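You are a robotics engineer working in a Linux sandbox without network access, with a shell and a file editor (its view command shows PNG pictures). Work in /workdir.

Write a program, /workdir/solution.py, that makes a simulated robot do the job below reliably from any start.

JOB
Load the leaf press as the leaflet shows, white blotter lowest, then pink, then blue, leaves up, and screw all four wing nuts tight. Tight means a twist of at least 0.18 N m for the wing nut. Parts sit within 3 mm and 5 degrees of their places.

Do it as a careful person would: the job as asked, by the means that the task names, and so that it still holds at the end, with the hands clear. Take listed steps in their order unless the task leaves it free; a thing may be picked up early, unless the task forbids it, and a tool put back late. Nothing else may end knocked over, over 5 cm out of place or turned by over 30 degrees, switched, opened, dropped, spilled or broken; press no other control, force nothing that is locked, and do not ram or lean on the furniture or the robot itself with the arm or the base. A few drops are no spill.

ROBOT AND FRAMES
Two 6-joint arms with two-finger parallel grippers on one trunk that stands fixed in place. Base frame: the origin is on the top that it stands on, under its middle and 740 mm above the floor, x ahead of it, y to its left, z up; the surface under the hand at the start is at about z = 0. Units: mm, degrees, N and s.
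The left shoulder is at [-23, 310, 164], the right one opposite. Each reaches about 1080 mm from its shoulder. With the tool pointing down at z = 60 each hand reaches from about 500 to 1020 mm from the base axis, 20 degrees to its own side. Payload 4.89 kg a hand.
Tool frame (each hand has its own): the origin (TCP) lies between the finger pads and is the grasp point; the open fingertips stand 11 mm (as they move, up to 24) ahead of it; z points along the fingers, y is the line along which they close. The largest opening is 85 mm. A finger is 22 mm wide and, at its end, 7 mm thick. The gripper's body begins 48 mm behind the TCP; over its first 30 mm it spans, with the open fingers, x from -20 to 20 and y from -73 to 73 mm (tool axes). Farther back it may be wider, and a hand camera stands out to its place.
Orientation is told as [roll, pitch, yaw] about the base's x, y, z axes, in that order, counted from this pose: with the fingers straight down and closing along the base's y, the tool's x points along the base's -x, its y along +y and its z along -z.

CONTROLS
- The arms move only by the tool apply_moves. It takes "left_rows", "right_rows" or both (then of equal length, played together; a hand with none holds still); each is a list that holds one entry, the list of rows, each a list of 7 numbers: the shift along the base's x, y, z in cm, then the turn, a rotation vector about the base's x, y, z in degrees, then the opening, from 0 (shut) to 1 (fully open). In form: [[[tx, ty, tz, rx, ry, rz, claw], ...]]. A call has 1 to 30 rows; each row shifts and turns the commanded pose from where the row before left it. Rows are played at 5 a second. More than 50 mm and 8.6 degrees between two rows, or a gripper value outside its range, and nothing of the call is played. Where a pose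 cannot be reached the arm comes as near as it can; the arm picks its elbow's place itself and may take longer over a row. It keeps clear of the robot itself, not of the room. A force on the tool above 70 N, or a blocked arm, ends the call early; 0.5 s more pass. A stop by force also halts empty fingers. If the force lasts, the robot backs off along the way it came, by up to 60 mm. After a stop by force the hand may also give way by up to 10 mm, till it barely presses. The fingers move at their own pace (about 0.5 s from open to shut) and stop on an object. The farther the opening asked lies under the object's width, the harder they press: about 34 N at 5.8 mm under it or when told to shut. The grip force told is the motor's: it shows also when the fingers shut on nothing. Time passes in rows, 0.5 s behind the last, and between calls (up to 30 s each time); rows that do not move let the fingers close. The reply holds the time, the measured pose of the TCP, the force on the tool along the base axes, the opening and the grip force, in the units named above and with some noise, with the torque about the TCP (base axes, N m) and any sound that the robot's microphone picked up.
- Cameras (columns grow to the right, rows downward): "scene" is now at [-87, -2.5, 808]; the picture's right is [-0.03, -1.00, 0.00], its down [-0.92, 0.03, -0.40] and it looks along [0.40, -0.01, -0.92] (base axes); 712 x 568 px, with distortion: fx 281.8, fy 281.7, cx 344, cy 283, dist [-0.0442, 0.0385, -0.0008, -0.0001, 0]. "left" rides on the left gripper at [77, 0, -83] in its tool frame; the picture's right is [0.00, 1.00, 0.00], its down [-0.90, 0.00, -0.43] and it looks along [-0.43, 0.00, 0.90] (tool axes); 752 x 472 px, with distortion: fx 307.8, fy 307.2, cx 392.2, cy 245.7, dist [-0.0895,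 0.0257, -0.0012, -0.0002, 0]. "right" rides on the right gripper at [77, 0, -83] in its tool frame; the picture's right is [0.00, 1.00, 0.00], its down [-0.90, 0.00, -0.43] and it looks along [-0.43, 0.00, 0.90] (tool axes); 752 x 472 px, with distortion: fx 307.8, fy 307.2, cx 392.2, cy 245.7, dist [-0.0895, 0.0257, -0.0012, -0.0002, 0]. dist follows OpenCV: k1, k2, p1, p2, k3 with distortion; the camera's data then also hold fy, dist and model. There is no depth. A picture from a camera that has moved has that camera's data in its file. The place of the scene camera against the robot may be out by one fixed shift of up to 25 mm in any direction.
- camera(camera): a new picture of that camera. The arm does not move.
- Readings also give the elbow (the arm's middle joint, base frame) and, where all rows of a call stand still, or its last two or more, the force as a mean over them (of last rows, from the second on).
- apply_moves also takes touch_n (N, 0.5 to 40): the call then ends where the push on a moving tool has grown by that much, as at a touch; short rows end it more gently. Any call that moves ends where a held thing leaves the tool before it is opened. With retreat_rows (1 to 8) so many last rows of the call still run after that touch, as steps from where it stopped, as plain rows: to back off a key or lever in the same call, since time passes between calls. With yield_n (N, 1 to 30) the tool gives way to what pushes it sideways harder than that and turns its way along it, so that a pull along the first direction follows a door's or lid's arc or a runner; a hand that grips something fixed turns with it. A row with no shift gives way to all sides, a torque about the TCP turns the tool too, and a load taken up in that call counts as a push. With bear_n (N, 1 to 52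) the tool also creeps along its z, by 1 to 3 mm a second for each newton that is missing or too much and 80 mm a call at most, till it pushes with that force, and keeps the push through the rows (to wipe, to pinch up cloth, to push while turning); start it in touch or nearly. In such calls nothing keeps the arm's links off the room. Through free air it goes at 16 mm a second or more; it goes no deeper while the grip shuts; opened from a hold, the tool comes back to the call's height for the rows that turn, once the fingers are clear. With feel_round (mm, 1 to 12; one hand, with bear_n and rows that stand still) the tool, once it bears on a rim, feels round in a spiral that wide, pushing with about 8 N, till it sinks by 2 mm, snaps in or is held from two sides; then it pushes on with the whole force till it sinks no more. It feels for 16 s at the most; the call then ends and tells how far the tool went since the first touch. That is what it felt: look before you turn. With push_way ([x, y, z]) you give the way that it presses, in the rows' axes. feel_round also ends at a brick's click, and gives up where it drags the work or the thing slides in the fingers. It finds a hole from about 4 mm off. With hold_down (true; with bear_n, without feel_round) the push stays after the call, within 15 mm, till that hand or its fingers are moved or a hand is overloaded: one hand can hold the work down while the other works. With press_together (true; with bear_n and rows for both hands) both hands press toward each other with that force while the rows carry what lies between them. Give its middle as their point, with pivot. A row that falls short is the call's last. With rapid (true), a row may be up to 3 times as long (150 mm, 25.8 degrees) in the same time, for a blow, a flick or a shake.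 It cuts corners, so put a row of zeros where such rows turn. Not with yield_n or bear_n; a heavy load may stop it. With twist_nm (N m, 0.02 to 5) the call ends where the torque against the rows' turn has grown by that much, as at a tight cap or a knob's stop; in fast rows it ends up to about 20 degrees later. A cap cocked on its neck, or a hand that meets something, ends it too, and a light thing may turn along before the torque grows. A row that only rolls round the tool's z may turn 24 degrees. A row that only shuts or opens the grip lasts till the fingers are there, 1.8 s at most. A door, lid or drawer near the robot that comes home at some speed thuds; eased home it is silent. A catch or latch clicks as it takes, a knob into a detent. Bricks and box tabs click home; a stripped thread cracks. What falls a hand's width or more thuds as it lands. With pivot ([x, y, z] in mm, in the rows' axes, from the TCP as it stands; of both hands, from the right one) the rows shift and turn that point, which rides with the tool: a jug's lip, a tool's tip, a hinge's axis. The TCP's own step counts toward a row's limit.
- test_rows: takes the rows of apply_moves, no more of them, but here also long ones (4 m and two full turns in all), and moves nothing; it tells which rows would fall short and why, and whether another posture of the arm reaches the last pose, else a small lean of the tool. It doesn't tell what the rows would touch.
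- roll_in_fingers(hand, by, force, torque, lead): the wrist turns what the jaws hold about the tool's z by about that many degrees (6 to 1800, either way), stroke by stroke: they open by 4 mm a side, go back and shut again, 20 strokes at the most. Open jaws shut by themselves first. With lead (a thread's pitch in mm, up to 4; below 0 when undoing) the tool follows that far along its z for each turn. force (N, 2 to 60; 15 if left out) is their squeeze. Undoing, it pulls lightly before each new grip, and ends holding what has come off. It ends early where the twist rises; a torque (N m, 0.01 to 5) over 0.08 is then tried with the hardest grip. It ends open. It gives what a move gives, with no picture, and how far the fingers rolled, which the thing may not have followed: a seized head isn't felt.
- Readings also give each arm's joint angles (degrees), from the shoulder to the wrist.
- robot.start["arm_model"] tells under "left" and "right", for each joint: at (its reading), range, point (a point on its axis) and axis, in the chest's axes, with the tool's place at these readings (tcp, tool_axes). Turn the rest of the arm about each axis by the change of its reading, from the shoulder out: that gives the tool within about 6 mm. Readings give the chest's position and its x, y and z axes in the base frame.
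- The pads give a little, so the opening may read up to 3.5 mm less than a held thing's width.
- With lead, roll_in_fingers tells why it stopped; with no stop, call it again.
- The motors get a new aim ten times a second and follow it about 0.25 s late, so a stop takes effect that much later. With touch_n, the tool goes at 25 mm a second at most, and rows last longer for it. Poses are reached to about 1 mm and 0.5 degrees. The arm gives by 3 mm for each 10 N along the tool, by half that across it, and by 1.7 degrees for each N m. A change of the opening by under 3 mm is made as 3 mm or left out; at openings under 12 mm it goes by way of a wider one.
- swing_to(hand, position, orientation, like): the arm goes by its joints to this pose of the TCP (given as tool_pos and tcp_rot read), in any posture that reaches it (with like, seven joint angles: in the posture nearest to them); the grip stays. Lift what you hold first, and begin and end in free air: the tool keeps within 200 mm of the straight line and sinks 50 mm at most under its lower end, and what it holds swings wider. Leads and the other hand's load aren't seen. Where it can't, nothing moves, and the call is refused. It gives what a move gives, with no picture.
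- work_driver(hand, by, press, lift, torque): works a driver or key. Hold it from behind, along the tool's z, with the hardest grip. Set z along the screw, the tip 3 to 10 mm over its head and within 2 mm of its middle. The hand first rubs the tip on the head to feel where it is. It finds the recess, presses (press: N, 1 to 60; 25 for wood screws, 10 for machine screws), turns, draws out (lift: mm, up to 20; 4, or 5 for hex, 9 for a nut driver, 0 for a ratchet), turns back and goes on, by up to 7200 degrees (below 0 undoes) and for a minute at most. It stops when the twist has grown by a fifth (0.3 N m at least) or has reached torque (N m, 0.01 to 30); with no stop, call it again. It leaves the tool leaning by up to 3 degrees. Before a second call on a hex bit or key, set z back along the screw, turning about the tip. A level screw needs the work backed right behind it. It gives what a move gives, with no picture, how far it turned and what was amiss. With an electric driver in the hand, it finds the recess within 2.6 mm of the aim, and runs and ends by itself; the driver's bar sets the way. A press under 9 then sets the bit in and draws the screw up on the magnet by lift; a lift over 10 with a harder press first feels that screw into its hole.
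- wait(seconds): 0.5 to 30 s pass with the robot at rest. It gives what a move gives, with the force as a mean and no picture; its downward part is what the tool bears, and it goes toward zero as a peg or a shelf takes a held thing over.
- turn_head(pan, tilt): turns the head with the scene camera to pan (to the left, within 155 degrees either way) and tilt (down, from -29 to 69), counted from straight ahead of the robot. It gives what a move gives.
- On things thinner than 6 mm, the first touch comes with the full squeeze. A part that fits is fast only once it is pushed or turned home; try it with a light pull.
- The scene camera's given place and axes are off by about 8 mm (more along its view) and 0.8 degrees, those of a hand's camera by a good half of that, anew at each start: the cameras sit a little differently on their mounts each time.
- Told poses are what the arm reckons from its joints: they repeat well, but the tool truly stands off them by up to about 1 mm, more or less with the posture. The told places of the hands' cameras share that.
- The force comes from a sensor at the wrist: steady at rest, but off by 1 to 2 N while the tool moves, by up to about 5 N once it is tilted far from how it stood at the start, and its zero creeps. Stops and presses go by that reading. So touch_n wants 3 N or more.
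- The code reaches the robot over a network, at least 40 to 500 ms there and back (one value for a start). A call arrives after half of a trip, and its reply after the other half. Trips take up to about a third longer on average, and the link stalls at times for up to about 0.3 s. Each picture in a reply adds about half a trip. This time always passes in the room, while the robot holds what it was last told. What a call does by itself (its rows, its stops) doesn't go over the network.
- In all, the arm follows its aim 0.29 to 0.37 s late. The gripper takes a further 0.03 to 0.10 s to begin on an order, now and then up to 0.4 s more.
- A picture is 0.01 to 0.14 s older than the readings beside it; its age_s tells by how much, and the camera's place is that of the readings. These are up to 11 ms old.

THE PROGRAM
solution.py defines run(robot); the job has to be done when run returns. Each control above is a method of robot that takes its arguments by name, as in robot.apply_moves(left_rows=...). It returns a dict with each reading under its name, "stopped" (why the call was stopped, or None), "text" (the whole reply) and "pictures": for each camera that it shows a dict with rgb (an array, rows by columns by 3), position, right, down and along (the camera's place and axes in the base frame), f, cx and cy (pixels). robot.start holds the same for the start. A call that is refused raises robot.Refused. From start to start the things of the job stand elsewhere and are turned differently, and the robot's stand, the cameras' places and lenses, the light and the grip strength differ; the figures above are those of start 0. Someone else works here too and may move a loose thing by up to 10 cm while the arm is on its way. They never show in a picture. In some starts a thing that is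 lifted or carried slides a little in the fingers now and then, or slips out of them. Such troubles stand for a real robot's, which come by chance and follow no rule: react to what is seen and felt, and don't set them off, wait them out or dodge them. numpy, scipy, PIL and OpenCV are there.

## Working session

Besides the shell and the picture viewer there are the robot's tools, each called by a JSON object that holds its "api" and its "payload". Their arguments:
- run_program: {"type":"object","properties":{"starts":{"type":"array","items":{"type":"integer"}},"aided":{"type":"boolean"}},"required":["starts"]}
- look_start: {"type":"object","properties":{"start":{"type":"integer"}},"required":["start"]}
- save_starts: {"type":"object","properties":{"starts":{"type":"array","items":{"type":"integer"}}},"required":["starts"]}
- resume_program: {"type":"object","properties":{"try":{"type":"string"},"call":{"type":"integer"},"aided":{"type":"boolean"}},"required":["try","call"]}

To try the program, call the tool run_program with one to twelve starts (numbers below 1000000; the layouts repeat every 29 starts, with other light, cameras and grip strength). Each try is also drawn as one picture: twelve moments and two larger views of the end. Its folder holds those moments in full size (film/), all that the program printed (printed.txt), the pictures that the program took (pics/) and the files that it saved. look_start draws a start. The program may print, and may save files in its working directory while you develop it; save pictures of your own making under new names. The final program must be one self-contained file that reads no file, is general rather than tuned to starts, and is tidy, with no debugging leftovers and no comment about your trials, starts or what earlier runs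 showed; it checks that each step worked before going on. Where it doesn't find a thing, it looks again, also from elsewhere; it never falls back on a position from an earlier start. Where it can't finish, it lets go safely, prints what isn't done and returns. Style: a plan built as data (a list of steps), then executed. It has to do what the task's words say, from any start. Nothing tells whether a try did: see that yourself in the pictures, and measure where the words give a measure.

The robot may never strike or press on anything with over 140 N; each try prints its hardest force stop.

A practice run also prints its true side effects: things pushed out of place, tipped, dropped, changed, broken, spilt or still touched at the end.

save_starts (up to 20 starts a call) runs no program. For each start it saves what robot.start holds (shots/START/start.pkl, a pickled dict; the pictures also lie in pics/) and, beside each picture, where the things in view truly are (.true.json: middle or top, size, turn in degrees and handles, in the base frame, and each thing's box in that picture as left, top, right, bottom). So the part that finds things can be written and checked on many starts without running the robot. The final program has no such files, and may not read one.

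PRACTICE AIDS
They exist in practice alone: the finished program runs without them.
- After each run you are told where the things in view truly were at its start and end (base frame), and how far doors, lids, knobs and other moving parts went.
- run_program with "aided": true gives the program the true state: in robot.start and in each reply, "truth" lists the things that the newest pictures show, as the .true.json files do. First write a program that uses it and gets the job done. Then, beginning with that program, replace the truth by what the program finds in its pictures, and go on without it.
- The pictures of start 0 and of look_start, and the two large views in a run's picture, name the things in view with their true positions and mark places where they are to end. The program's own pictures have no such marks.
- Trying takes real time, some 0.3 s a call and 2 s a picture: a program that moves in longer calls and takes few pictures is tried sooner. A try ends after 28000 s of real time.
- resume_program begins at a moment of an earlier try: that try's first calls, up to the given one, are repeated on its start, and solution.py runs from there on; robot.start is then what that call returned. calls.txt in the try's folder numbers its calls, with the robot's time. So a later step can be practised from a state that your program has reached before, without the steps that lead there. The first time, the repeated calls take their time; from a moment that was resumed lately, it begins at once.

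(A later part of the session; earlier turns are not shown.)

```bash
cd /workdir && cat src/50_bench.py src/55_planner.py src/60_looking.py
```

```text
# ---------------------------------------------------------------- what is known of the table

@dataclass(eq=False)
class Part:
    kind: Kind
    pose: np.ndarray        # in the base frame; in the tool's while a hand holds it
    width: float = 0.0      # between the fingers that hold it
    staged: bool = False    # set down on its way to the press

    def outline(self):
        return apply(self.pose, np.concatenate([corners(np.multiply(self.kind.size, (share, 1, 1)))
                                                for share in (1, 0.5, 0)]))

    def moved(self, frame):
        return Part(self.kind, frame @ self.pose)

    def middle(self):
        return (self.pose @ self.kind.middle)[:3, 3]

    def box(self, margin=0.0):
        return self.pose @ self.kind.middle, np.add(self.kind.size, 2 * margin)

    def stand(self):
        """A box round the riser, pin or holder on which the part was laid out, if there is one."""
        x, y, z = self.pose[:3, 3]
        if self.kind is STOP and tilt_of(self.pose) < 45 and z > BOARD_TOP / 2:
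            return [(shift(x, y, HOLDER_TOP / 2), (60, 60, HOLDER_TOP))]
        if self.kind.support == RISER_TOP and z > RISER_TOP - 4:
            return [(flat(x, y, RISER_TOP / 2 - 1, yaw_of(self.pose)), (*np.subtract(self.kind.size[:2], 4), RISER_TOP))]
        return []


class Bench:
    """The parts that were found, those that are built in, and a map of the table under them."""
    CELL = 3.0

    def __init__(self):
        self.press = None
        self.loose = []
        self.built = []         # their poses are in the press's frame
        self.stands = []
        self.missed = {}        # where a part of a kind was last seen before it went missing
        self.cells = plane_grid((250, 0), (330, 870), self.CELL, BOARD_TOP / 2)
        self.sums = np.full((3, *self.cells.shape[:2]), 1e-6)      # felt, bare table, weight
        self.boards = np.zeros(self.cells.shape[:2])

    def stack(self):
        return [part.moved(self.press.pose) for part in self.built]

    def of_kind(self, kind):
        return [part for part in self.loose if part.kind is kind]

    def count(self, kind):
        return sum(part.kind is kind for part in self.loose + self.built)

    def lose(self, part):
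        """Strike off a part that is not where it was."""
        self.loose = [other for other in self.loose if other is not part]
        self.missed[part.kind] = part.middle() * (1, 1, 0) + (0, 0, 10)

    def add(self, part):
        self.loose.append(part)
        self.stands += part.stand()

    def boxes(self, without=None):
        """Everything that a hand has to keep clear of."""
        return ([part.box(1.0) for part in self.loose if part is not without]
                + [part.box() for part in [self.press, *self.stack()]] + self.stands
                + [(self.press.pose @ shift(x, y, STUD_TOP / 2), (6, 6, STUD_TOP)) for x, y in STUDS])

    def levels(self, place, reach):
        """The heights on which something dropped near a place may have come to lie."""
        levels = [BOARD_TOP / 2]
        for middle, size in self.boxes():
            top = middle[2, 3] + size[2] / 2
            if min(size[:2]) > 20 and box_distance(place, [(middle, size)]) < reach and top > min(levels) + 6:
                levels += [top] if all(abs(top - level) > 6 for level in levels) else []
        return levels

    def admits(self, part, strayed):
        """Whether a part that seems to be seen can be there; only one that has strayed may lie on others."""
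        others = self.loose + self.stack() + ([] if self.press is None else [self.press])
        for other in others:
            if overlap(part.kind, part.pose, other.kind, other.pose):
                on_top = part.middle()[2] > other.middle()[2] + other.kind.size[2] / 2
                if not strayed or not on_top or other.kind.colour is part.kind.colour and other.kind.size[0] < 50:
                    return False
        if not strayed:
            return True
        points = part.outline()
        lowest = points[:, 2].min()
        return -8 < lowest - self.floor(points, [box for box in self.boxes() if box[0][2, 3] < lowest + 3]).max() < 11

    def chart(self, picture):
        """Add what a picture shows of the felt boards and of the bare table; near views count most."""
        weight = picture.shows(self.cells) * (300 / np.linalg.norm(self.cells - picture.pose[:3, 3], axis=-1)) ** 6
        tints = picture.tint(picture.colours(picture.project(self.cells)))
        self.sums += weight * np.stack([FELT.likeness(tints), TABLE.likeness(tints), np.ones_like(weight)])
        felt = ndimage.binary_opening(self.sums[0] > np.maximum(self.sums[1], 0.25 * self.sums[2]), np.ones((2, 2)))
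        felt &= np.linalg.norm(self.cells, axis=-1) > 75
        patches, count = ndimage.label(ndimage.binary_dilation(felt, iterations=3))
        boards = np.zeros(felt.shape, np.uint8)
        for patch in range(1, count + 1):
            cells = np.argwhere(felt & (patches == patch))[:, ::-1]
            if len(cells) > 400:
                cv2.fillConvexPoly(boards, cv2.convexHull(np.int32(cells)), 1)
        self.boards = BOARD_TOP * boards

    def floor(self, points, boxes):
        """The height of whatever lies under each point."""
        cell = np.rint((points[:, :2] - self.cells[0, 0, :2]) / self.CELL).astype(int)
        column, row = np.clip(cell, 0, np.array(self.boards.shape[::-1]) - 1).T
        heights = self.boards[row, column]
        for middle, size in boxes:
            if np.abs(middle[:2, 3] - points[0, :2]).max() < max(size) + 100:
                level = np.column_stack([points[:, :2], np.full(len(points), middle[2, 3])])
                under = np.all(np.abs((level - middle[:3, 3]) @ middle[:3, :3]) < np.add(size, 1.0) / 2, axis=1)
                heights[under] = np.maximum(heights[under], middle[2, 3] + np.abs(middle[2, :3]) @ size / 2)
        return heights

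    def clear_spots(self, radius, near, without=None):
        """Places on the bare table with so much room round them, the nearest to a point first."""
        boxes = self.boxes(without)
        sideways = [middle[1, 3] for middle, _ in boxes]
        x, y = self.cells[..., 0], self.cells[..., 1]
        bare = ndimage.median_filter(self.sums[1] / self.sums[2], 3) > 0.35
        bare &= (x > 60) & (x < LEAFLET_FOOT - 30) & (y > min(sideways) - 40) & (y < max(sideways) + 40)
        bare &= box_distance(self.cells, [(shift(z=BOARD_TOP / 2 - m[2, 3]) @ m, size) for m, size in boxes]) > 5
        room = ndimage.distance_transform_edt(bare & (self.boards == 0)) * self.CELL
        places, rooms = self.cells[room > radius] * (1, 1, 0), room[room > radius]
        spots = []
        for place in places[np.argsort(np.linalg.norm(places - near, axis=1) - 4 * np.minimum(rooms - radius, 20))][::5]:
            if all(np.linalg.norm(place - other) > 70 for other in spots):
                spots.append(place)
        return spots

# ------------------------------------------------------------------------ choosing the grasps

LEANS = (0, 10, -10, 18, -18, 25, -25, 32, -32, 40, -40, 50, -50, 58, -58)
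SPARE_OPENING, RELEASE_OPENING = 11.0, 8.0


@dataclass
class Hold:
    """One hand's way of taking a part from where it lies."""
    arm: Arm
    grip: Grip
    spin: float
    lean: float
    tool: np.ndarray = None     # the tool's pose in the part's frame
    grounded: bool = False      # the fingertips have to go right down to the floor
    cost: float = 0.0
    room: float = None          # what the arm's lack of room adds to the cost, once that is known


@dataclass
class Move:
    """Taking a part to a seat in the press or, on its way there, to a clear spot."""
    hold: Hold
    target: np.ndarray          # the part's pose; a seat's is in the press's frame
    seated: bool


class Planner:
    def __init__(self, rig, bench):
        self.rig, self.bench = rig, bench
        self.refused = []       # tool poses that an arm turned out not to manage

    def room_cost(self, arm, poses, opening, boxes):
        """How awkward it is to lower a hand to each of these poses; infinite if it cannot be done."""
        if any(other is arm and max(np.divide(gap(pose, poses[0]), (12, 6))) < 1 for other, pose in self.refused):
            return np.inf
        joints = []
        for pose in poses:
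            for raised in (pose, shift(z=25) @ pose, shift(z=25) @ self.rig.lifted(arm, pose, opening)):
                joints.append(arm.solve(raised))
                if joints[-1] is None:
                    return np.inf
        joints = np.array(joints)
        own, free, radii = arm.clearance(joints, opening, None, boxes)
        spare = (free - 0.15 * (radii - 3.8)).min(0)
        if own.min() < 0 or spare.min() < -0.1:
            return np.inf
        own = min(own.min(), self.rig.best_parking(arm, joints, opening)[1])
        if own < 0:
            return np.inf
        return (1.5 * max(0, 25 - own) + 2 * max(0, 6 - spare[radii > 7].min()) + max(0, 35 - joints[:, 2].min())
                + max(0, np.abs(joints[:, 5]).max() - 150))

    def shaped(self, part, hold, boxes):
        """The hold worked out for where the part lies, or None if the fingers cannot get at it so."""
        grip, point = hold.grip, apply(part.pose, hold.grip.height * Z)
        if part.kind.round or hold.spin == 0:
            closing = (part.pose @ turn(Z * hold.spin))[:3, :3] @ grip.axis
        else:
            closing = -part.pose[:3, :3] @ grip.axis
        if abs(closing[2]) > 0.4:
            return None
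        down = unit(closing[2] * closing - Z)
        pose = np.eye(4)
        pose[:3, :3] = np.stack([np.cross(closing, down), closing, down], 1) @ turn(Y * hold.lean)[:3, :3]
        sine, cosine = abs(np.sin(np.radians(hold.lean))), np.cos(np.radians(hold.lean))
        tips = np.concatenate([fingertips(grip.width + more) for more in (0, SPARE_OPENING / 2, SPARE_OPENING)])
        dip = grip.dip
        for _ in range(3):
            inset = np.clip(0.55 * dip / max(sine, 1e-3), 3.5, FINGER_WIDTH / 2) if sine else FINGER_WIDTH / 2
            depth = (dip - inset * sine) / cosine
            on_pad = np.sign(pose[2, 0]) * (inset - FINGER_WIDTH / 2) * X + (tip_reach(grip.width) - depth) * Z
            pose[:3, 3] = point - pose[:3, :3] @ on_pad
            points = apply(pose, tips)
            too_low = (self.bench.floor(points, boxes) + 0.5 - points[:, 2]).max()
            if too_low < 0.05:
                break
            dip -= too_low
        if too_low > 0.3 or depth < grip.least + (1.0 if sine else 0):
            return None
        cost = (grip.cost + 8 * (grip.dip - dip) + abs(hold.lean) * (0.5 + part.kind.size[0] / 80)
                + 60 * abs(closing[2]) + 12 * (hold.arm.parking is not None))
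        return replace(hold, tool=inverse(part.pose) @ pose, cost=cost, room=None,
                       grounded=dip < grip.dip and depth < grip.least + 1.5)

    def holds(self, part, boxes, leans=LEANS):
        """Every way in which fingers can take a part, the best first."""
        spins = range(0, 360, 30) if part.kind.round else (0, 180)
        found = [self.shaped(part, Hold(*choice), boxes)
                 for choice in itertools.product(self.rig.arms, part.kind.grips, spins, leans)]
        return sorted(filter(None, found), key=lambda hold: hold.cost)

    def taking_cost(self, part, hold, boxes):
        if hold.room is None:
            hold.room = self.room_cost(hold.arm, [part.pose @ hold.tool], hold.grip.width + SPARE_OPENING, boxes)
        return hold.cost + hold.room

    def release(self, width, pose, boxes):
        """How far over its place a part has to be let go, so that the fingertips stay clear."""
        points = apply(pose, np.concatenate([fingertips(width), fingertips(width + RELEASE_OPENING)]))
        return max(0.0, (self.bench.floor(points, boxes) + 0.3 - points[:, 2]).max())

    def placing_cost(self, kind, hold, target, seated, boxes):
        pose = target @ hold.tool
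        screwed = seated and kind is NUT
        if pose[2, 2] > (-0.98 if screwed else -0.45) or screwed and hold.grip is not NUT.grips[0]:
            return np.inf
        drop = self.release(hold.grip.width, pose, boxes)
        if drop > (kind.drop if seated else 3.5):
            return np.inf
        poses = [shift(z=drop) @ pose @ turn(Z * roll) for roll in (range(0, 181, 45) if screwed else [0])]
        return 3 * drop + self.room_cost(hold.arm, poses, hold.grip.width + RELEASE_OPENING, boxes)

    def best_move(self, part, holds, targets, seated, boxes):
        best, least = None, np.inf
        frame = self.bench.press.pose if seated else np.eye(4)
        for hold in holds:
            if hold.cost > least - 5:
                break
            if (frame @ targets[0] @ hold.tool)[2, 2] > -0.45 or self.taking_cost(part, hold, boxes) >= least:
                continue
            for target in targets:
                cost = hold.cost + hold.room + self.placing_cost(part.kind, hold, frame @ target, seated, boxes)
                if cost < least:
                    best, least = Move(hold, target, seated), cost
                if least < hold.cost + hold.room + 5:
                    break
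        return best

    def next_move(self, part, seats, boxes=None, stops=2):
        """The move to one of the seats or else, with so many stops allowed, the first move of a way there."""
        kind = part.kind
        boxes = boxes or self.bench.boxes(part)
        move = self.best_move(part, self.holds(part, boxes, LEANS[:1] if kind is NUT else LEANS), seats, True, boxes)
        if move or not stops:
            return move
        holds = self.holds(part, boxes)
        near = (part.middle() + self.bench.press.middle()) / 2
        spots = self.bench.clear_spots(np.hypot(*kind.size[:2]) / 2 + 22, near, part)[:6]
        for further in range(stops):
            for attitude, spot in itertools.product(kind.stagings()[:None if further else 1], spots):
                targets = [flat(*spot, yaw) @ attitude for yaw in range(0, 360, 30)]
                for _ in range(3):
                    move = self.best_move(part, holds, targets, False, boxes)
                    if not move:
                        break
                    if self.next_move(Part(kind, move.target), seats, boxes, further):
                        return move
                    targets = [target for target in targets if gap(target, move.target)[1] > 45]
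        return None

# ----------------------------------------------------------------------------------- looking

CAMERA_PLACE = np.array([77.0, 0.0, -83.0])
SIGHT_LINE = unit(np.array([-0.33, 0.0, 0.94]))     # passes the picture's middle on the side away from the fingers
SWEEPS = (([(130, 110), (350, 40), (340, 320), (330, 620), (170, 640)], 320),
          ([(80, 250), (230, 130), (420, 170), (260, 300), (420, 440), (230, 480), (380, 720), (100, 620)], 250),
          ([(120, 60), (300, 60), (180, 260), (440, 320), (260, 520), (400, 600), (160, 740)], 280))
SURE = 0.7              # the trust in a fit from which on it is taken for the part


def viewpoints(rig, arm, target, distance, leans=(20, 5, 35, -12)):
    """Tool poses, the handiest first, from which a hand's camera has a free view of a point."""
    other = rig.other(arm).capsules(rig.other(arm).joints)
    screens = [np.concatenate([a, b]) for a, b in zip(other, map(np.array, zip(*MAST)))]
    found = []
    for (rank, lean), yaw in itertools.product(enumerate(leans), range(0, 360, 20)):
        pose = pointing(yaw, lean)
        pose[:3, 3] = target - pose[:3, :3] @ (CAMERA_PLACE + distance * SIGHT_LINE)
        pose = rig.lifted(arm, pose, FULL_OPENING)
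        joints = arm.solve(pose)
        if joints is None or arm.clearance(joints, FULL_OPENING, other)[0][0] < 8:
            continue
        ray = np.linspace(target, apply(pose, CAMERA_PLACE), 12)
        if (segment_distance(ray, *screens[:2]) - screens[2]).min() > -5:
            found.append((60 * rank + np.abs(joints - arm.joints) @ (1, 1, 1, 1, 1, 0.5), pose))
    return [pose for _, pose in sorted(found, key=lambda entry: entry[0])]


def varied(poses, count):
    """So many of the poses, beginning with the first, that are turned as differently as can be."""
    chosen = poses[:1]
    while len(chosen) < min(count, len(poses)):
        chosen.append(max(poses, key=lambda pose: min(gap(pose, earlier)[1] for earlier in chosen)))
    return chosen


class Scout:
    """Finds and measures things with the hands' cameras."""

    def __init__(self, rig, bench):
        self.rig, self.bench = rig, bench

    def snap(self, arm):
        return Picture(self.rig.robot.camera(camera=arm.name)["pictures"][arm.name], arm)

    def views(self, arm, target, distance, count=1):
        """Pictures of a point from up to so many sides."""
        other = self.rig.other(arm)
        self.rig.park(other, other.parking or PARK_PANS[0])
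        for pose in varied(viewpoints(self.rig, arm, target, distance), count):
            try:
                self.rig.travel(arm, pose, FULL_OPENING)
            except OutOfReach:
                continue
            yield self.snap(arm)

    def aside(self, arm, pose, target, opening, offsets):
        """A picture of a point from one side of a pose, taken at travelling height; None if there is no room."""
        load = None if arm.held is None else arm.held.outline()
        across = unit(pose[:3, 1] * (1, 1, 0))
        other = self.rig.other(arm)
        self.rig.make_room(arm, pose, opening)
        places = []
        for (back, side), sign in itertools.product(offsets, (1, -1)):
            place = shift(*(back * np.cross(across, Z) + sign * side * across)) @ pose
            place = self.rig.lifted(arm, place, opening, load)
            ray, joints = apply(inverse(place), target) - CAMERA_PLACE, arm.solve(place)
            if joints is not None and unit(ray * (1, 0, 1)) @ SIGHT_LINE > 0.88:
                room = arm.clearance(joints, opening, other.capsules(other.joints), load=load)[0][0]
                places += [(len(places) // 2 - min(room, 40) / 15, place)] if room > 3 else []
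        for _, place in sorted(places, key=lambda entry: entry[0])[:2]:
            try:
                self.rig.cross(arm, place, opening, 2)
            except OutOfReach:
                continue
            return self.snap(arm)
        return None

    # -- the table as a whole

    def sweep(self, targets, distance):
        """Pictures of the whole table; each hand takes its own half."""
        pictures = []
        for arm in sorted(self.rig.arms, key=lambda arm: arm.parking is not None):
            side = np.sign(arm.root[1])
            taken = [picture for x, y in targets for picture in self.views(arm, np.array([x, side * y, 10.0]), distance)]
            if arm.grey is None and taken:
                arm.grey = np.median([picture.grey for picture in taken[:3]], 0)
            for picture in taken:
                picture.grey = picture.table_colour()
            pictures += taken
        return pictures

    def candidates(self, pictures, kind, middle=None, reach=280, strayed=False):
        """Parts of a kind (trust, pose, fit) that the pictures show and that are not yet known."""
        found = []
        for picture in pictures:
            place = picture.aim() if middle is None else middle
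            found += detect(picture, kind, place, reach, self.bench.levels(place, reach) if strayed else ())
        return apart(kind, [entry for entry in found if self.bench.admits(Part(kind, entry[1]), strayed)])

    def take_stock(self, pictures, wanted, least=0.45, **where):
        """Enter the parts that are still missing, the large ones first."""
        for kind in sorted(wanted, key=lambda kind: -np.prod(kind.size)):
            missing = wanted[kind] - self.bench.count(kind)
            for trust, pose, _ in self.candidates(pictures, kind, **where)[:missing] if missing > 0 else []:
                log('candidate', kind.name, round(trust, 2), desc(kind, pose)) if where or trust < .8 else 0
                if trust > least:
                    self.bench.add(Part(kind, pose))

    def looks_round(self, place):
        """Sets of pictures of the table round a place, from ever more sides."""
        arms = sorted(self.rig.arms, key=lambda arm: np.linalg.norm(arm.pose[:3, 3] - place))
        for distance, count in ((270, 1), (230, 3)):
            for arm in arms:
                for picture in self.views(arm, place, distance, count):
                    self.bench.chart(picture)
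                    yield picture

    def search(self, kind, number, place):
        """Look for the parts of a kind that are missing: round a place, if one is given, then everywhere."""
        def complete(pictures, **where):
            self.take_stock(pictures, {kind: number}, strayed=True, **where)
            return self.bench.count(kind) >= number
        if place is not None and any(complete([picture], least=SURE, middle=place, reach=170)
                                     for picture in self.looks_round(place)):
            return
        for sweep in SWEEPS[1:] + SWEEPS[:1]:
            if self.bench.of_kind(kind) or complete(self.sweep(*sweep)):
                return

    def find_press(self, pictures, **where):
        found = self.candidates(pictures, BASE, **where)
        if not found or found[0][0] < 0.5:
            raise Trouble("the press base was not found")
        self.bench.press = Part(BASE, found[0][1])

    # -- the cameras' true places

    def sight_press(self, arm):
        """Sightings of the bare press base from several sides."""
        sightings = []
        for picture in self.views(arm, self.bench.press.middle(), 215, 5):
            found = detect(picture, BASE, self.bench.press.middle(), 150)
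            if found and found[0][0] > SURE:
                pose = min((found[0][1] @ turn(Z * half) for half in (0, 180)),
                           key=lambda pose: gap(pose, self.bench.press.pose)[1])
                sightings.append(sight(picture, BASE, pose, 2))
        if len(sightings) < 4:
            raise Trouble(f"the {arm.name} camera did not see enough of the press base")
        return sightings

    def calibrate(self, arm, sightings, height, doubt):
        """Solve for the camera's true place and for the press, whose top is at about that height."""
        x, y, _ = self.bench.press.pose[:3, 3]
        level = flat(x, y, height - BASE_TOP, yaw_of(self.bench.press.pose))

        def misses(step):
            return np.concatenate([s.misses(level @ nudge(step[6:]), s.picture.told @ nudge(step[:6]))
                                   for s in sightings])
        step = np.zeros(12)
        for scale in (60, 10, 2, 0.7):
            step = robust_solve(misses, step, (6, 6, 8, 1, 1, 1, 50, 50, doubt, 0.1, 0.1, 20), scale)
        if np.mean(np.abs(misses(step)) < 0.9) < 0.8:
            raise Trouble(f"the {arm.name} camera's views of the press base do not agree")
        arm.eye = nudge(step[:6])
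        self.bench.press.pose = level @ nudge(step[6:])

    # -- single things

    def measure_press(self, pictures, load=None):
        """Refresh the press's pose; tells whether the pictures show it where it was."""
        boxes = [part.box(1.5) for part in self.bench.stack()]
        pictures = [picture.behind(boxes + ([load.moved(picture.tool).box(2.5)] if load else []))
                    for picture in pictures]
        result = fit(pictures, BASE, self.bench.press.pose, (3, 3, 0.7, 0.1, 0.1, 2))
        log('press', desc(BASE, result.pose), 'q %.2f s %.2f c %.2f' % (result.quality, result.shown, result.colour))
        if result.trust(0.3) > SURE:
            x, y, z = result.pose[:3, 3]
            self.bench.press.pose = flat(x, y, z, yaw_of(result.pose))
        return result.trust(0.3) > SURE

    def refit(self, part, pictures):
        """The best fit of a loose part at about its known pose."""
        kind = part.kind
        wobble, best = kind.wobble, None
        rolls = (0, 20, -20) if kind is NUT and tilt_of(part.pose) > 45 else (0,)
        for roll in rolls:
            result = fit(pictures, kind.look(part.pose), part.pose @ turn(Z * roll), (3, 3, 3, wobble, wobble, 4),
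                         reaches=(10, 6, 4, 2.5, 2))
            if best is None or result.trust() > best.trust():
                best = result
        return best

    def measure_held(self, arm, picture):
        """Refresh the pose of what the hand holds, which may have slid; tells whether it was seen."""
        part, best, most = arm.held, None, 0.0
        pad = shift(z=tip_reach(part.width) - 5)
        for along, down, tip in itertools.product((0, 5, -5), (0, 4), (0, 8, -8, 18, -18)):
            guess = picture.tool @ pad @ shift(along, 0, down) @ turn(Y * tip) @ inverse(pad) @ part.pose
            result = fit([picture], part.kind, guess, (2, 0.5, 1, 1, 3, 1), axes=picture.tool, reaches=(7, 4, 2.5, 2))
            score = result.quality * min(1, result.shown / 0.25) - 0.006 * gap(picture.tool @ part.pose, result.pose)[1]
            if score > most:
                best, most = result, score
            if most > 0.7:
                break
        if best: log('held', *[v.round(2) for v in between(part.pose @ part.kind.middle, inverse(picture.tool) @ best.pose @ part.kind.middle)],
            'q %.2f s %.2f c %.2f' % (best.quality, best.shown, best.colour), (along, down, tip))
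        if most > 0.5:
            part.pose = inverse(picture.tool) @ best.pose
        return most > 0.5
```

```bash
cd /workdir && cat src/70_skills.py src/80_plan.py dev/trace.py dev/r1.py dev/r2.py dev/res.sh dev/off.py dev/build.sh dev/plan_test.py dev/viz.py
```

```text
# ------------------------------------------------------------------------------------ skills

ATTEMPTS = 8            # at one step of the plan


class Worker:
    """Carries out the steps of the plan."""

    def __init__(self, robot):
        self.rig, self.bench = Rig(robot), Bench()
        self.planner, self.scout = Planner(self.rig, self.bench), Scout(self.rig, self.bench)
        self.wanted = Counter(step.kind for step in PLAN if isinstance(step, Place))

    def lower(self, arm, height, step, touch):
        """Lower the tool to a height in short rows, unless it meets something; tells how much is left."""
        goal = shift(z=height - arm.pose[2, 3]) @ arm.pose
        stopped = self.rig.play(arm, straight(arm.pose, goal, step), rest=1, touch_n=touch)
        log('lower', arm.name, (arm.pose[:3, 3] - goal[:3, 3]).round(2), arm.force, bool(stopped))
        if not stopped and gap(arm.pose, goal)[0] > 2.5:
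            raise OutOfReach(f"the {arm.name} hand fell short")
        return arm.pose[2, 3] - height

    def rise(self, arm, height, step=5.0):
        self.rig.follow(arm, straight(arm.pose, shift(z=height) @ arm.pose, step), rest=0)

    def grip(self, arm, opening):
        self.rig.play(arm, [], opening, rest=1)

    # -- getting to know the table

    def survey(self):
        rig, bench, scout = self.rig, self.bench, self.scout
        pictures = scout.sweep(*SWEEPS[0])
        scout.find_press(pictures)
        for arm in sorted(rig.arms, key=lambda arm: arm.parking is not None):
            sightings = scout.sight_press(arm)
            scout.calibrate(arm, sightings, BASE_TOP, 1.0)
            log('eye', arm.name, *[v.round(2) for v in between(np.eye(4), arm.eye)], desc(BASE, bench.press.pose))
            scout.calibrate(arm, sightings, self.feel_press(arm), 0.02)
            log('eye', arm.name, *[v.round(2) for v in between(np.eye(4), arm.eye)], desc(BASE, bench.press.pose))
        for picture in pictures:
            bench.chart(picture)
        scout.take_stock(pictures, self.wanted)
        log('found', {kind.name: bench.count(kind) - n for kind, n in self.wanted.items() if bench.count(kind) != n})

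    def feel_press(self, arm):
        """The height of the press base's top, as the fingertips feel it."""
        opening, boxes = 12.0, self.bench.boxes()
        poses = [self.bench.press.pose @ shift(z=BASE_TOP + 3 + tip_reach(opening)) @ pointing(yaw) for yaw in (0, 180)]
        pose = min(poses, key=lambda pose: self.planner.room_cost(arm, [pose], opening, boxes))
        self.rig.travel(arm, shift(z=12) @ pose, opening)
        if self.lower(arm, pose[2, 3], 5, 4) > 1.5 or self.lower(arm, pose[2, 3] - 8, 0.6, 4) < 1.5:
            raise Trouble("the press base is not at the height that the pictures show")
        height = arm.pose[2, 3] - tip_reach(arm.opening)
        log('felt', height, arm.force, arm.opening)
        self.rise(arm, 10)
        return height

    # -- taking a part

    def choose(self, step):
        """A loose part for the step, and its next move."""
        bench, kind = self.bench, step.kind
        if kind in bench.missed or not bench.of_kind(kind):
            self.scout.search(kind, self.wanted[kind], bench.missed.pop(kind, None))
        for part in sorted(bench.of_kind(kind), key=lambda part: (not part.staged, gap(part.pose, bench.press.pose)[0])):
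            move = self.planner.next_move(part, step.seats())
            if move:
                log('move', desc(kind, part.pose), move.hold.arm.name, move.hold.lean, move.hold.grounded, move.seated)
                return part, move
        raise Trouble(f"no {kind.name} was found that a hand can take")

    def measured(self, part, hold, pictures):
        """Measure the part in the pictures; gives the hold for where it really lies."""
        result = self.scout.refit(part, pictures)
        log('seen', len(pictures), desc(part.kind, result.pose), 'q %.2f s %.2f c %.2f' % (result.quality, result.shown, result.colour))
        if result.trust(0.5) < 0.55:
            self.bench.lose(part)
            raise Trouble(f"the {part.kind.name} is not where it was")
        part.pose = result.pose
        boxes = self.bench.boxes(part)
        hold = self.planner.shaped(part, hold, boxes)
        if hold is None or self.planner.taking_cost(part, hold, boxes) == np.inf:
            raise Trouble(f"the {part.kind.name} has to be taken another way")
        return hold

    def approach(self, part, hold):
        """Bring the open hand over a part, looking at it on the way and from there."""
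        arm, scout = hold.arm, self.scout
        opening = hold.grip.width + SPARE_OPENING
        picture = (scout.aside(arm, part.pose @ hold.tool, part.middle(), opening, ((60, 60), (0, 70)))
                   or next(scout.views(arm, part.middle(), 200), None))
        if picture is None:
            raise OutOfReach(f"the {arm.name} camera has no view of the {part.kind.name}")
        pose = part.pose @ self.measured(part, hold, [picture]).tool
        tips = apply(pose, fingertips(opening))[:, 2].min()
        self.rig.travel(arm, shift(z=max(part.outline()[:, 2].max() + 12, 30) - tips) @ pose, opening)
        return self.measured(part, hold, [picture, scout.snap(arm)])

    def pick(self, part, hold):
        arm, width = hold.arm, hold.grip.width
        hold = self.approach(part, hold)
        pose = part.pose @ hold.tool
        self.rig.settle(arm, shift(z=arm.pose[2, 3] - pose[2, 3]) @ pose)
        if self.lower(arm, pose[2, 3], 4, 5) > 2:
            raise Trouble(f"the fingers met something beside the {part.kind.name}")
        self.grip(arm, width - part.kind.pinch)
        log('gripped', arm.opening, arm.squeeze, arm.force, (arm.pose[:3, 3] - pose[:3, 3]).round(2))
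        if arm.squeeze < 8 or arm.opening > width + 1.5:
            self.grip(arm, width + SPARE_OPENING)
            raise Trouble(f"the fingers did not close on the {part.kind.name}")
        arm.held = Part(part.kind, centred(part.kind, inverse(arm.pose) @ part.pose, hold.grip), arm.opening)
        self.bench.loose.remove(part)
        self.rise(arm, 16, 4)

    # -- putting it down

    def let_go(self, arm):
        part, arm.held = arm.held, None
        self.grip(arm, part.width + RELEASE_OPENING)
        self.rise(arm, 12, 4)

    def set_down(self, arm, target):
        rig, part = self.rig, arm.held
        rig.travel(arm, shift(z=15) @ target @ inverse(part.pose))
        self.scout.measure_held(arm, self.scout.snap(arm))
        pose = target @ inverse(part.pose)
        rig.settle(arm, shift(z=15) @ pose)
        self.lower(arm, pose[2, 3] + (self.planner.release(part.width, pose, self.bench.boxes()) or -1.5), 1.2, 3)
        self.let_go(arm)
        self.bench.loose.append(Part(part.kind, target, staged=True))

    def line_up(self, arm, seat, entry):
        """Bring the held part over its seat, a little above the height where it enters; gives the tool's last pose."""
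        rig, bench, scout, part = self.rig, self.bench, self.scout, arm.held

        def goal():
            return bench.press.pose @ seat @ inverse(part.pose)
        side = 95 if part.kind.size[1] > 40 else 60
        picture = scout.aside(arm, goal(), bench.press.middle(), arm.asked, ((0, side), (40, side)))
        if picture is None or not scout.measure_press([picture], part):
            raise Trouble("press not seen")
        if not scout.measure_held(arm, picture):
            raise Trouble("held part not seen")
        over = shift(z=entry + 5 - seat[2, 3])
        rig.travel(arm, over @ goal())
        second = scout.snap(arm)
        scout.measure_held(arm, second)
        scout.measure_press([picture, second], part)
        rig.settle(arm, over @ goal())
        log('lined', *[v.round(2) for v in between(over @ goal(), arm.pose)])
        return goal()

    def insert(self, arm, seat):
        part = arm.held
        pose = self.line_up(arm, seat, BASE_TOP if part.kind is STOP else STUD_TOP)
        drop = self.planner.release(part.width, pose, self.bench.boxes())
        log('drop', drop)
        if part.kind is NUT:
            return self.screw_on(arm, pose)
        self.lower(arm, pose[2, 3] + (drop or -4), 2, 4 if part.kind.size[0] > 100 else 9)
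        self.scout.measure_held(arm, self.scout.snap(arm))
        if arm.pose[2, 3] > pose[2, 3] + drop + 5:
            raise KeyError("stuck")
        self.let_go(arm)
        self.bench.built.append(Part(part.kind, seat))
        self.rise(arm, 40, 20)
        picture = self.scout.snap(arm)
        result = fit([picture], part.kind.look(seat), self.bench.press.pose @ seat, (2, 2, 3, 2, 2, 2))
        log('placed', desc(part.kind, inverse(self.bench.press.pose) @ result.pose), 'q %.2f s %.2f c %.2f' % (result.quality, result.shown, result.colour))

    def screw_on(self, arm, pose):
        raise KeyError("nut")

    def recover(self, trouble):
        """Get the hands free and clear after something went wrong."""
        for arm in self.rig.arms:
            if arm.held and isinstance(trouble, Slipped):
                self.bench.lose(arm.held.moved(arm.pose))
                arm.held = None
            if arm.held:
                raise KeyError("held")

    def place(self, step):
        troubles = 0
        while troubles < ATTEMPTS:
            try:
                part, move = self.choose(step)
                self.pick(part, move.hold)
                if move.seated:
                    return self.insert(move.hold.arm, move.target)
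                self.set_down(move.hold.arm, move.target)
            except Trouble as trouble:
                log(f"{step}: {trouble}")
                troubles += 1
                self.recover(trouble)
        raise Trouble("it did not work")


def centred(kind, pose, grip):
    """A part's pose in the tool once the fingers have closed on it: in their middle, and square to them."""
    axis = pose[:3, :3] @ (Z if kind.round else grip.axis)
    aligned = unit(axis * ((1, 0, 1) if kind.round else (0, 1, 0)))
    point = apply(pose, grip.height * Z)
    return shift(*point * (1, 0, 1)) @ turn(np.degrees(np.cross(axis, aligned))) @ shift(*-point) @ pose

# -------------------------------------------------------------------------------------- plan

@dataclass(frozen=True)
class Place:
    """Put a part of a kind at a place in the press's frame."""
    kind: Kind
    place: tuple
    height: float
    yaw: float = 0.0

    def __str__(self):
        return f"place the {self.kind.name} at {self.place}"

    def seats(self):
        turns = range(0, 360, 30) if self.kind.round or self.kind is NUT else (0, 180)
        return [flat(*self.place, self.height, self.yaw + more) for more in turns]

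    def do(self, worker):
        worker.place(self)


@dataclass(frozen=True)
class Task:
    what: str
    skill: callable

    def __str__(self):
        return self.what

    def do(self, worker):
        self.skill(worker)


MIDDLE = (0, 0)
PLAN = [
    Task("find the press and its parts", Worker.survey),
    *(Place(STOP, hole, 2) for hole in STOP_HOLES),
    Place(WHITE_BLOTTER, MIDDLE, 14), Place(CARD, MIDDLE, 17),
    Place(PINK_BLOTTER, MIDDLE, 21), Place(CARD, MIDDLE, 24),
    Place(BLUE_BLOTTER, MIDDLE, 28), Place(CARD, MIDDLE, 31),
    Place(PLATE, MIDDLE, 35),
    Place(BATTEN, (50, 0), 44, yaw=90), Place(BATTEN, (-50, 0), 44, yaw=90),
    *(Place(WASHER, stud, 56) for stud in STUDS),
    *(Place(NUT, stud, 58) for stud in STUDS),
]

# ---- development only
import pickle, time, os, sys, traceback
np.set_printoptions(suppress=True, precision=2, linewidth=200)
def desc(kind,P): return f'{(P@kind.middle)[:3,3].round(2)} yaw {yaw_of(P):.1f} tilt {tilt_of(P):.1f}'
class Tap:
    calls=0; clock=0; pics=0; shots=[]
    def __init__(s,r): s.r=r; s.start=r.start; s.Refused=r.Refused
    def __getattr__(s,n):
        f=getattr(s.r,n)
        def g(**k):
            out=f(**k); Tap.calls+=1; Tap.clock=out.get('clock',Tap.clock)
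            if n=='camera':
                Tap.pics+=1; a=[a for a in Tap.rig.arms if a.name==k['camera']][0]
                Tap.shots.append((a.pose,a.opening,{k:v for k,v in out['pictures'][a.name].items() if k!='rgb'})); pickle.dump(Tap.shots,open('pics.pkl','wb'))
            return out
        return g
def log(*a):
    if __name__=='lib': return print(*a)
    with open('log.txt','a') as f: print(f'[{Tap.calls} {Tap.clock:.0f}s p{Tap.pics}]',*a,file=f)
def crashed(w):
    t=traceback.extract_tb(sys.exc_info()[2]); m=repr(sys.exc_info()[1])[:200]+' @ '+' '.join(f'{f.name}:{f.lineno}' for f in t[2:]); log('CRASH',m); print(m); save(w,'end')
def save(w,name):
    r=w.rig.robot; w.rig.robot=None; rep=w.rig.reply; w.rig.reply=None
    names={id(v):k for k,v in globals().items() if isinstance(v,Kind)}
    st=dict(arms=[{k:(v if k!='held' or v is None else (names[id(v.kind)],v.pose,v.width)) for k,v in a.__dict__.items()} for a in w.rig.arms],
        bench={k:v for k,v in w.bench.__dict__.items() if k in('stands','sums','boards')},
        parts={k:[(names[id(p.kind)],p.pose) for p in v] for k,v in dict(loose=w.bench.loose,built=w.bench.built,press=[w.bench.press] if w.bench.press else []).items()},calls=Tap.calls,pics=Tap.pics)
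    st['bench']['sums']=np.float32(st['bench']['sums'])
    pickle.dump(st,open(name+'.pkl','wb')); w.rig.robot=r; w.rig.reply=rep
    log('saved',name)
def restore(robot,path):
    st=pickle.load(open(path,'rb')); G=globals(); start=robot.start
    robot.start=pickle.load(open('/workdir/shots/0/start.pkl','rb')); w=Worker(robot); robot.start=start
    for a,d in zip(w.rig.arms,st['arms']):
        a.__dict__.update(d)
        if a.held: a.held=Part(G[a.held[0]],*a.held[1:])
    w.bench.__dict__.update(st['bench']); P={k:[Part(G[n],p) for n,p in v] for k,v in st['parts'].items()}
    w.bench.loose,w.bench.built,w.bench.press=P['loose'],P['built'],(P['press']+[None])[0]
    Tap.calls=st['calls']; Tap.rig=w.rig
    if start and 'left_tool_pos' in start: w.rig.note(dict(start,stopped=None))
    return w
def run(robot):
    w=Worker(Tap(robot)); Tap.rig=w.rig
    try:
        for i,step in enumerate(PLAN):
            log('STEP',i,step); step.do(w); w.rig.play(w.rig.arms[0],[]); save(w,f's{i+1}')
    except Exception: crashed(w)
def run(robot):
    w=restore(Tap(robot),glob.glob('/workdir/runs/%s*/s%d.pkl'%(FROM,STEP0))[0])
    try:
        for i,step in list(enumerate(PLAN))[STEP0:STEP1]:
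            log('STEP',i,step); step.do(w); w.rig.play(w.rig.arms[0],[]); save(w,f's{i+1}')
    except Exception: crashed(w)
#!/bin/bash
# res.sh RUN STEP0 [STEP1] [file]
cd /workdir; echo "import glob; FROM='$1'; STEP0=$2; STEP1=${3:-99}" > /tmp/from.py; dev/build.sh dev/trace.py /tmp/from.py ${4:-dev/r2.py}
grep "saved s$2\$" runs/$1*/log.txt; ls -d runs/$1*
"""offline helpers: load a run's state and pictures"""
import sys,glob; sys.path.insert(0,'/workdir/dev')
from viz import *
import lib
exec(open('/workdir/dev/trace.py').read(),lib.__dict__); lib.Tap.calls=0
class FR: start=None
def state(run,name):
    return lib.restore(FR(),glob.glob(f'/workdir/runs/{run}*/{name}.pkl')[0])
def pic(run,w,n):
    """n-th picture taken by the program (1-based), with the tool pose saved by the tap"""
    d=glob.glob(f'/workdir/runs/{run}*')[0]
    f=sorted(x for x in glob.glob(d+'/pics/*.png') if not x.split('/')[-1].startswith('000'))[n-1]
    j=json.load(open(f[:-3]+'json')); j['rgb']=cv2.imread(f)[...,::-1]
    arm=copy.copy(w.rig.arms[f.endswith('right.png')])
    T=np.eye(4); T[:3]=np.stack([j[k] for k in('right','down','along','position')],1)
    C=np.eye(4); s,c=np.sin(np.radians(25.6)),np.cos(np.radians(25.6)); C[:3]=np.array([[0,1,0],[-c,0,-s],[-s,0,c],[77,0,-83]]).T
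    arm.pose=T@inverse(C)
    try:
        L=pickle.load(open(d+'/pics.pkl','rb'))[n-1]; arm.pose,arm.opening=L[:2]; j.update(L[2])
    except Exception: pass
    p=Picture(j,arm); p.file=f; return p
#!/bin/bash
cd /workdir; cat src/*.py "$@" > solution.py; cat src/*.py > dev/lib.py; python3 -m py_compile solution.py
import sys; sys.path.insert(0,'/workdir/dev')
from viz import *
KINDS=[BASE,WHITE_BLOTTER,PINK_BLOTTER,BLUE_BLOTTER,CARD,PLATE,BATTEN,WASHER,STOP,NUT]
LAY=pickle.load(open('/workdir/dev/layouts.pkl','rb'))
class FR: pass
def seats_of(kind,x,y,z,yaw):
    return [flat(x,y,z,yaw+a) for a in (range(0,360,30) if kind.round or kind is NUT else (0,180))]
STEPS=[(STOP,*h,2,0) for h in STOP_HOLES]; z=14
for k in (WHITE_BLOTTER,CARD,PINK_BLOTTER,CARD,BLUE_BLOTTER,CARD,PLATE): STEPS.append((k,0,0,z,0)); z+=k.size[2]
STEPS+=[(BATTEN,x,0,z,90) for x in(50,-50)]+[(WASHER,*s,z+12,0) for s in STUDS]+[(NUT,*s,z+14,0) for s in STUDS]
def world(s):
    P,A,truth,st=survey_pics(s); r=FR(); r.start=st; rig=Rig(r); b=Bench()
    for a in A.values(): a.grey=np.median([p.grey for p in P if p.arm is a][:3],0)
    for p in P: p.grey=p.table_colour(); b.chart(p)
    for k,pose,i in LAY[s]:
        kind=KINDS[k]; pose=pose.copy()
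        if kind in (NUT,BATTEN):
            m=(pose@kind.middle)[:3,3]; fl=b.floor(m[None],[])[0]
            if kind is NUT:
                up=tilt_of(pose)<45; yaw=yaw_of(pose) if up else np.degrees(np.arctan2(pose[1,2],pose[0,2]))
                pose=flat(m[0],m[1],fl,yaw)@kind.rests[0 if up else 1][0]
            else: pose=flat(m[0],m[1],fl,yaw_of(pose))
        else: pose=flat(*pose[:2,3],kind.support,yaw_of(pose))
        if kind is BASE: b.press=Part(kind,pose)
        else: b.loose.append(Part(kind,pose)); b.stands+=b.loose[-1].stand()
    return rig,b
def work(s):
    cv2.setNumThreads(1)
    rig,b=world(s); pl=Planner(rig,b); out=[]; t0=time.time()
    for a in rig.arms: a.parking=100
    for kind,*at in STEPS:
        part=next(p for p in b.loose if p.kind is kind); o=kind.name.split()[-1][:2]+':'
        for _ in range(4):
            t=time.time(); m=pl.next_move(part,seats_of(kind,*at))
            if not m: o+='FAIL(%d,%d)'%tuple(part.middle()[:2]); break
            for a in rig.arms: a.parking=None if a is m.hold.arm else 100
            o+=m.hold.arm.name[0].upper()+(str(m.hold.lean) if m.hold.lean else '')+('x' if m.hold.grip is not kind.grips[0] else '')+('g' if m.hold.grounded else '')+('[%.0fs]'%(time.time()-t) if time.time()-t>6 else '')
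            if m.seated: b.built.append(Part(kind,m.target)); break
            part.pose=m.target; o+='>'
        b.loose.remove(part); out.append(o)
    return f'{s} {time.time()-t0:.0f}s '+' '.join(o if len(o)>4 else o[-1] for o in out)
if __name__=='__main__':
    import multiprocessing as mp
    with mp.Pool(2) as pool:
        for r in pool.imap(work,map(int,sys.argv[1:])): print(r,flush=True)
import sys,pickle,time,json; sys.path.insert(0,'/workdir/dev')
from lib import *
np.set_printoptions(suppress=True,precision=2,linewidth=170)
def tile(pic,kind,f,out=300,pad=10,text=''):
    uv=pic.project(apply(f.pose,kind.points())); c=(uv.min(0)+uv.max(0))/2; h=(uv.max(0)-uv.min(0)).max()/2+pad; s=out/2/h
    M=np.float32([[s,0,out/2-s*c[0]],[0,s,out/2-s*c[1]]]); im=cv2.warpAffine(np.uint8(255*(pic.rgb[...,::-1]/255)**.7),M,(out,out),flags=cv2.INTER_CUBIC)
    P,_,_=expected_edges(pic,kind,f.pose)
    for q in pic.project(apply(f.pose,P)): cv2.circle(im,tuple(np.int32((q-c)*s*4+out*2)),4,(0,0,255),-1,shift=2)
    for sg in f.sightings:
        if sg.picture is pic:
            for q in sg.pixels: cv2.circle(im,tuple(np.int32((q-c)*s*4+out*2)),3,(0,255,0),-1,shift=2)
    cv2.putText(im,f'{text} q{f.quality:.2f} s{f.shown:.2f} c{f.colour:.2f}',(2,12),0,.42,(0,255,255),1)
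    return im
def sheet_of(tiles,n=6,name='view/a.png'):
    tiles=list(tiles); tiles+=[tiles[0]*0]*(-len(tiles)%n)
    cv2.imwrite('/workdir/'+name,np.vstack([np.hstack(tiles[i:i+n]) for i in range(0,len(tiles),n)]))
def desc(kind,P): return f'{(P@kind.middle)[:3,3].round(1)} yaw {yaw_of(P):.1f} tilt {tilt_of(P):.1f}'
def survey_pics(s):
    f,truth=pickle.load(open('/workdir/dev/truth.pkl','rb'))[s]
    D=pickle.load(open('/workdir/'+f,'rb')); st=pickle.load(open(f'/workdir/shots/{s}/start.pkl','rb'))
    A={n:Arm(n,st) for n in('left','right')}; P=[]
    for tag,h,rd,p,_ in D:
        if h=='scene': continue
        p=dict(p); p['rgb']=cv2.imdecode(p['rgb'],1); A[h].read(rd); P.append(Picture(p,A[h]))
    return P,A,truth,st
```

View /workdir/view/a.png

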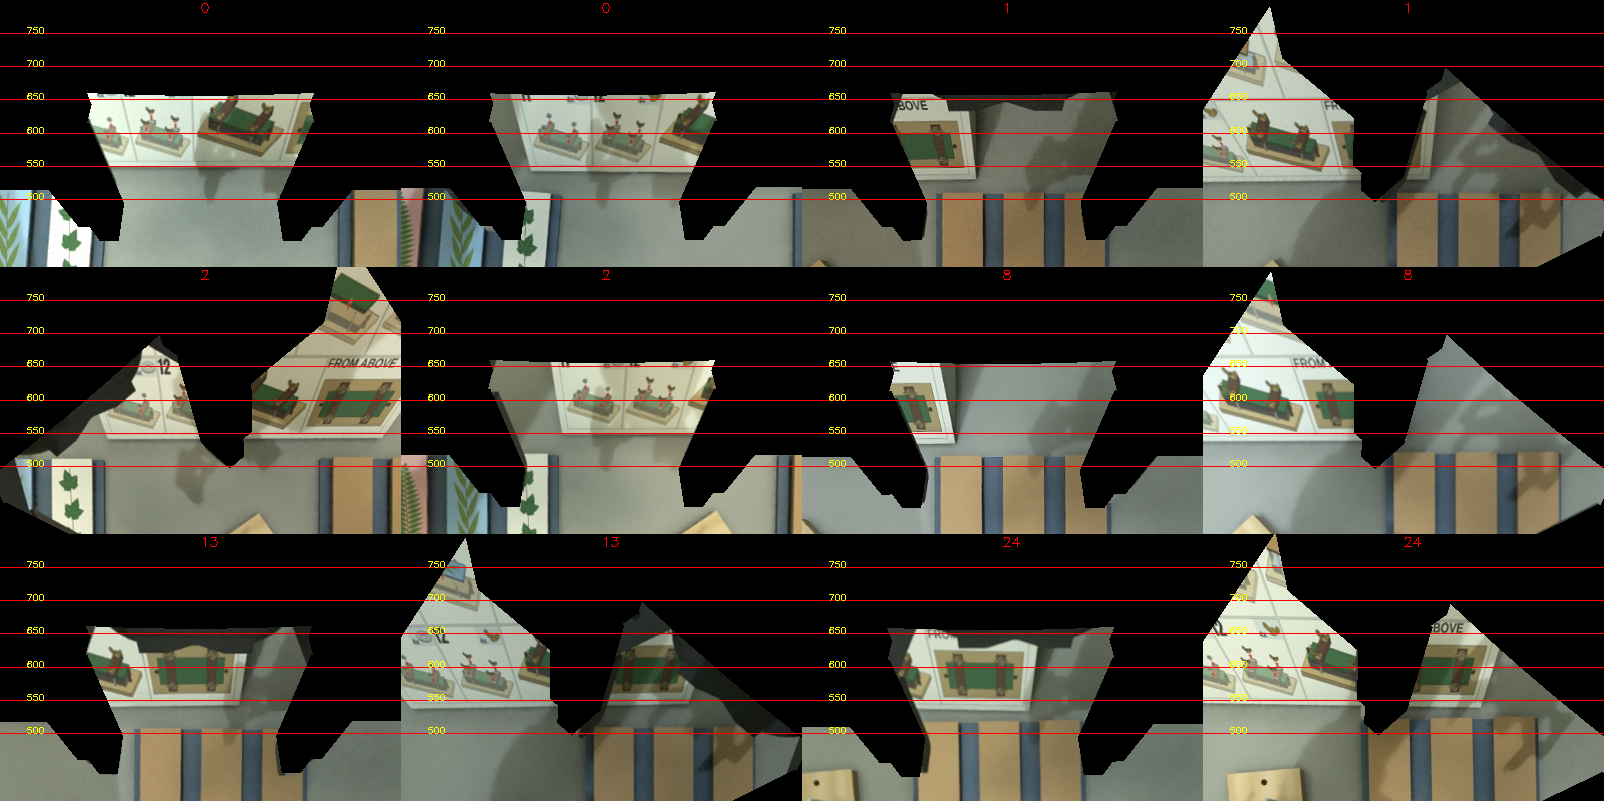

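View /workdir/start0/pics/000_scene.png

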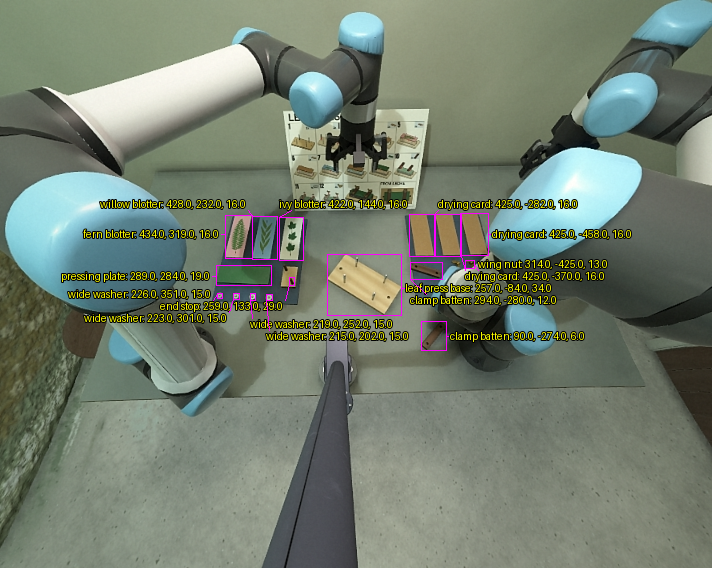

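```bash
cd /workdir && ls runs | tr '\n' ' '; for r in runs/02*; do echo == $r; tail -n 12 $r/log.txt | cut -c1-220; done; ls runs/021*; cat shots/0/pics/000_scene.true.json | head -c 1500
```

```text
002_start1 004_start0 005_start0 006_start0 007_start0 008_start0 009_start0 009_start1 009_start4 010_start10 010_start11 010_start12 010_start13 010_start14 010_start2 010_start3 010_start5 010_start6 010_start7 010_start8 010_start9 011_start15 011_start16 011_start17 011_start18 011_start19 011_start20 011_start21 011_start22 011_start23 011_start24 011_start25 011_start26 012_start27 012_start28 013_start0 014_start0 015_start0 016_start0 017_start0 018_start0 019_start0 020_start0 021_start2 021_start3 == runs/020_start0
== runs/021_start2
== runs/021_start3
runs/021_start2:
calls.txt
end.pkl
film
film.png
pics
pics.pkl
printed.txt
solution.py

runs/021_start3:
calls.txt
end.pkl
film
film.png
pics
pics.pkl
printed.txt
solution.py
{"time_s": 0.0, "things": [{"name": "leaf press base", "centre": [257.0, -84.0, 34.0], "size": [204.0, 104.0, 68.0], "yaw": 55.0, "tilt": 0, "foot_top_z": [0.0, 68.0], "box": [327, 254, 401, 315]}, {"name": "end stop", "centre": [259.0, 133.0, 29.0], "size": [8.0, 8.0, 44.0], "yaw": -94.0, "tilt": 0, "foot_top_z": [7.0, 51.0], "box": [289, 277, 294, 285]}, {"name": "ivy blotter", "centre": [422.0, 144.0, 16.0], "size": [161.0, 58.0, 3.0], "yaw": -4.0, "tilt": 0, "foot_top_z": [14.0, 17.0], "box": [279, 217, 303, 260]}, {"name": "drying card", "centre": [425.0, -458.0, 16.0], "size": [161.0, 58.0, 4.0], "yaw": 0.0, "tilt": 0, "foot_top_z": [14.0, 18.0], "box": [460, 213, 488, 255]}, {"name": "fern blotter", "centre": [434.0, 319.0, 16.0], "size": [161.0, 58.0, 3.0], "yaw": -4.0, "tilt": 0, "foot_top_z": [14.0, 17.0], "box": [225, 215, 252, 258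]}, {"name": "drying card", "centre": [425.0, -282.0, 16.0], "size": [161.0, 58.0, 4.0], "yaw": 0.0, "tilt": 0, "foot_top_z": [14.0, 18.0], "box": [409, 214, 434, 256]}, {"name": "willow blotter", "centre": [428.0, 232.0, 16.0], "size": [161.0, 58.0, 3.0], "yaw": -4.0, "tilt": 0, "foot_top_z": [14.0, 17.0], "box": [252, 216, 277, 259]}, {"name": "drying card", "centre": [425.0, -370.0, 16.0], "size": [161.0, 58.0, 4.0], "yaw": 0.0, "tilt": 0, "foot_top_z": [14.0, 18.0], "box": [435, 214, 461, 256]}, {"name": "pressing plate", "centre": [289.0, 284.0, 19.0], "size": [161.0, 58.0, 9.0], "yaw": -94.0, "tilt": 0, "foot_top_z": [14.0, 23.0], "tail: cannot open 'runs/020_start0/log.txt' for reading: No such file or directory
tail: cannot open 'runs/021_start2/log.txt' for reading: No such file or directory
tail: cannot open 'runs/021_start3/log.txt' for reading: No such file or directory
```

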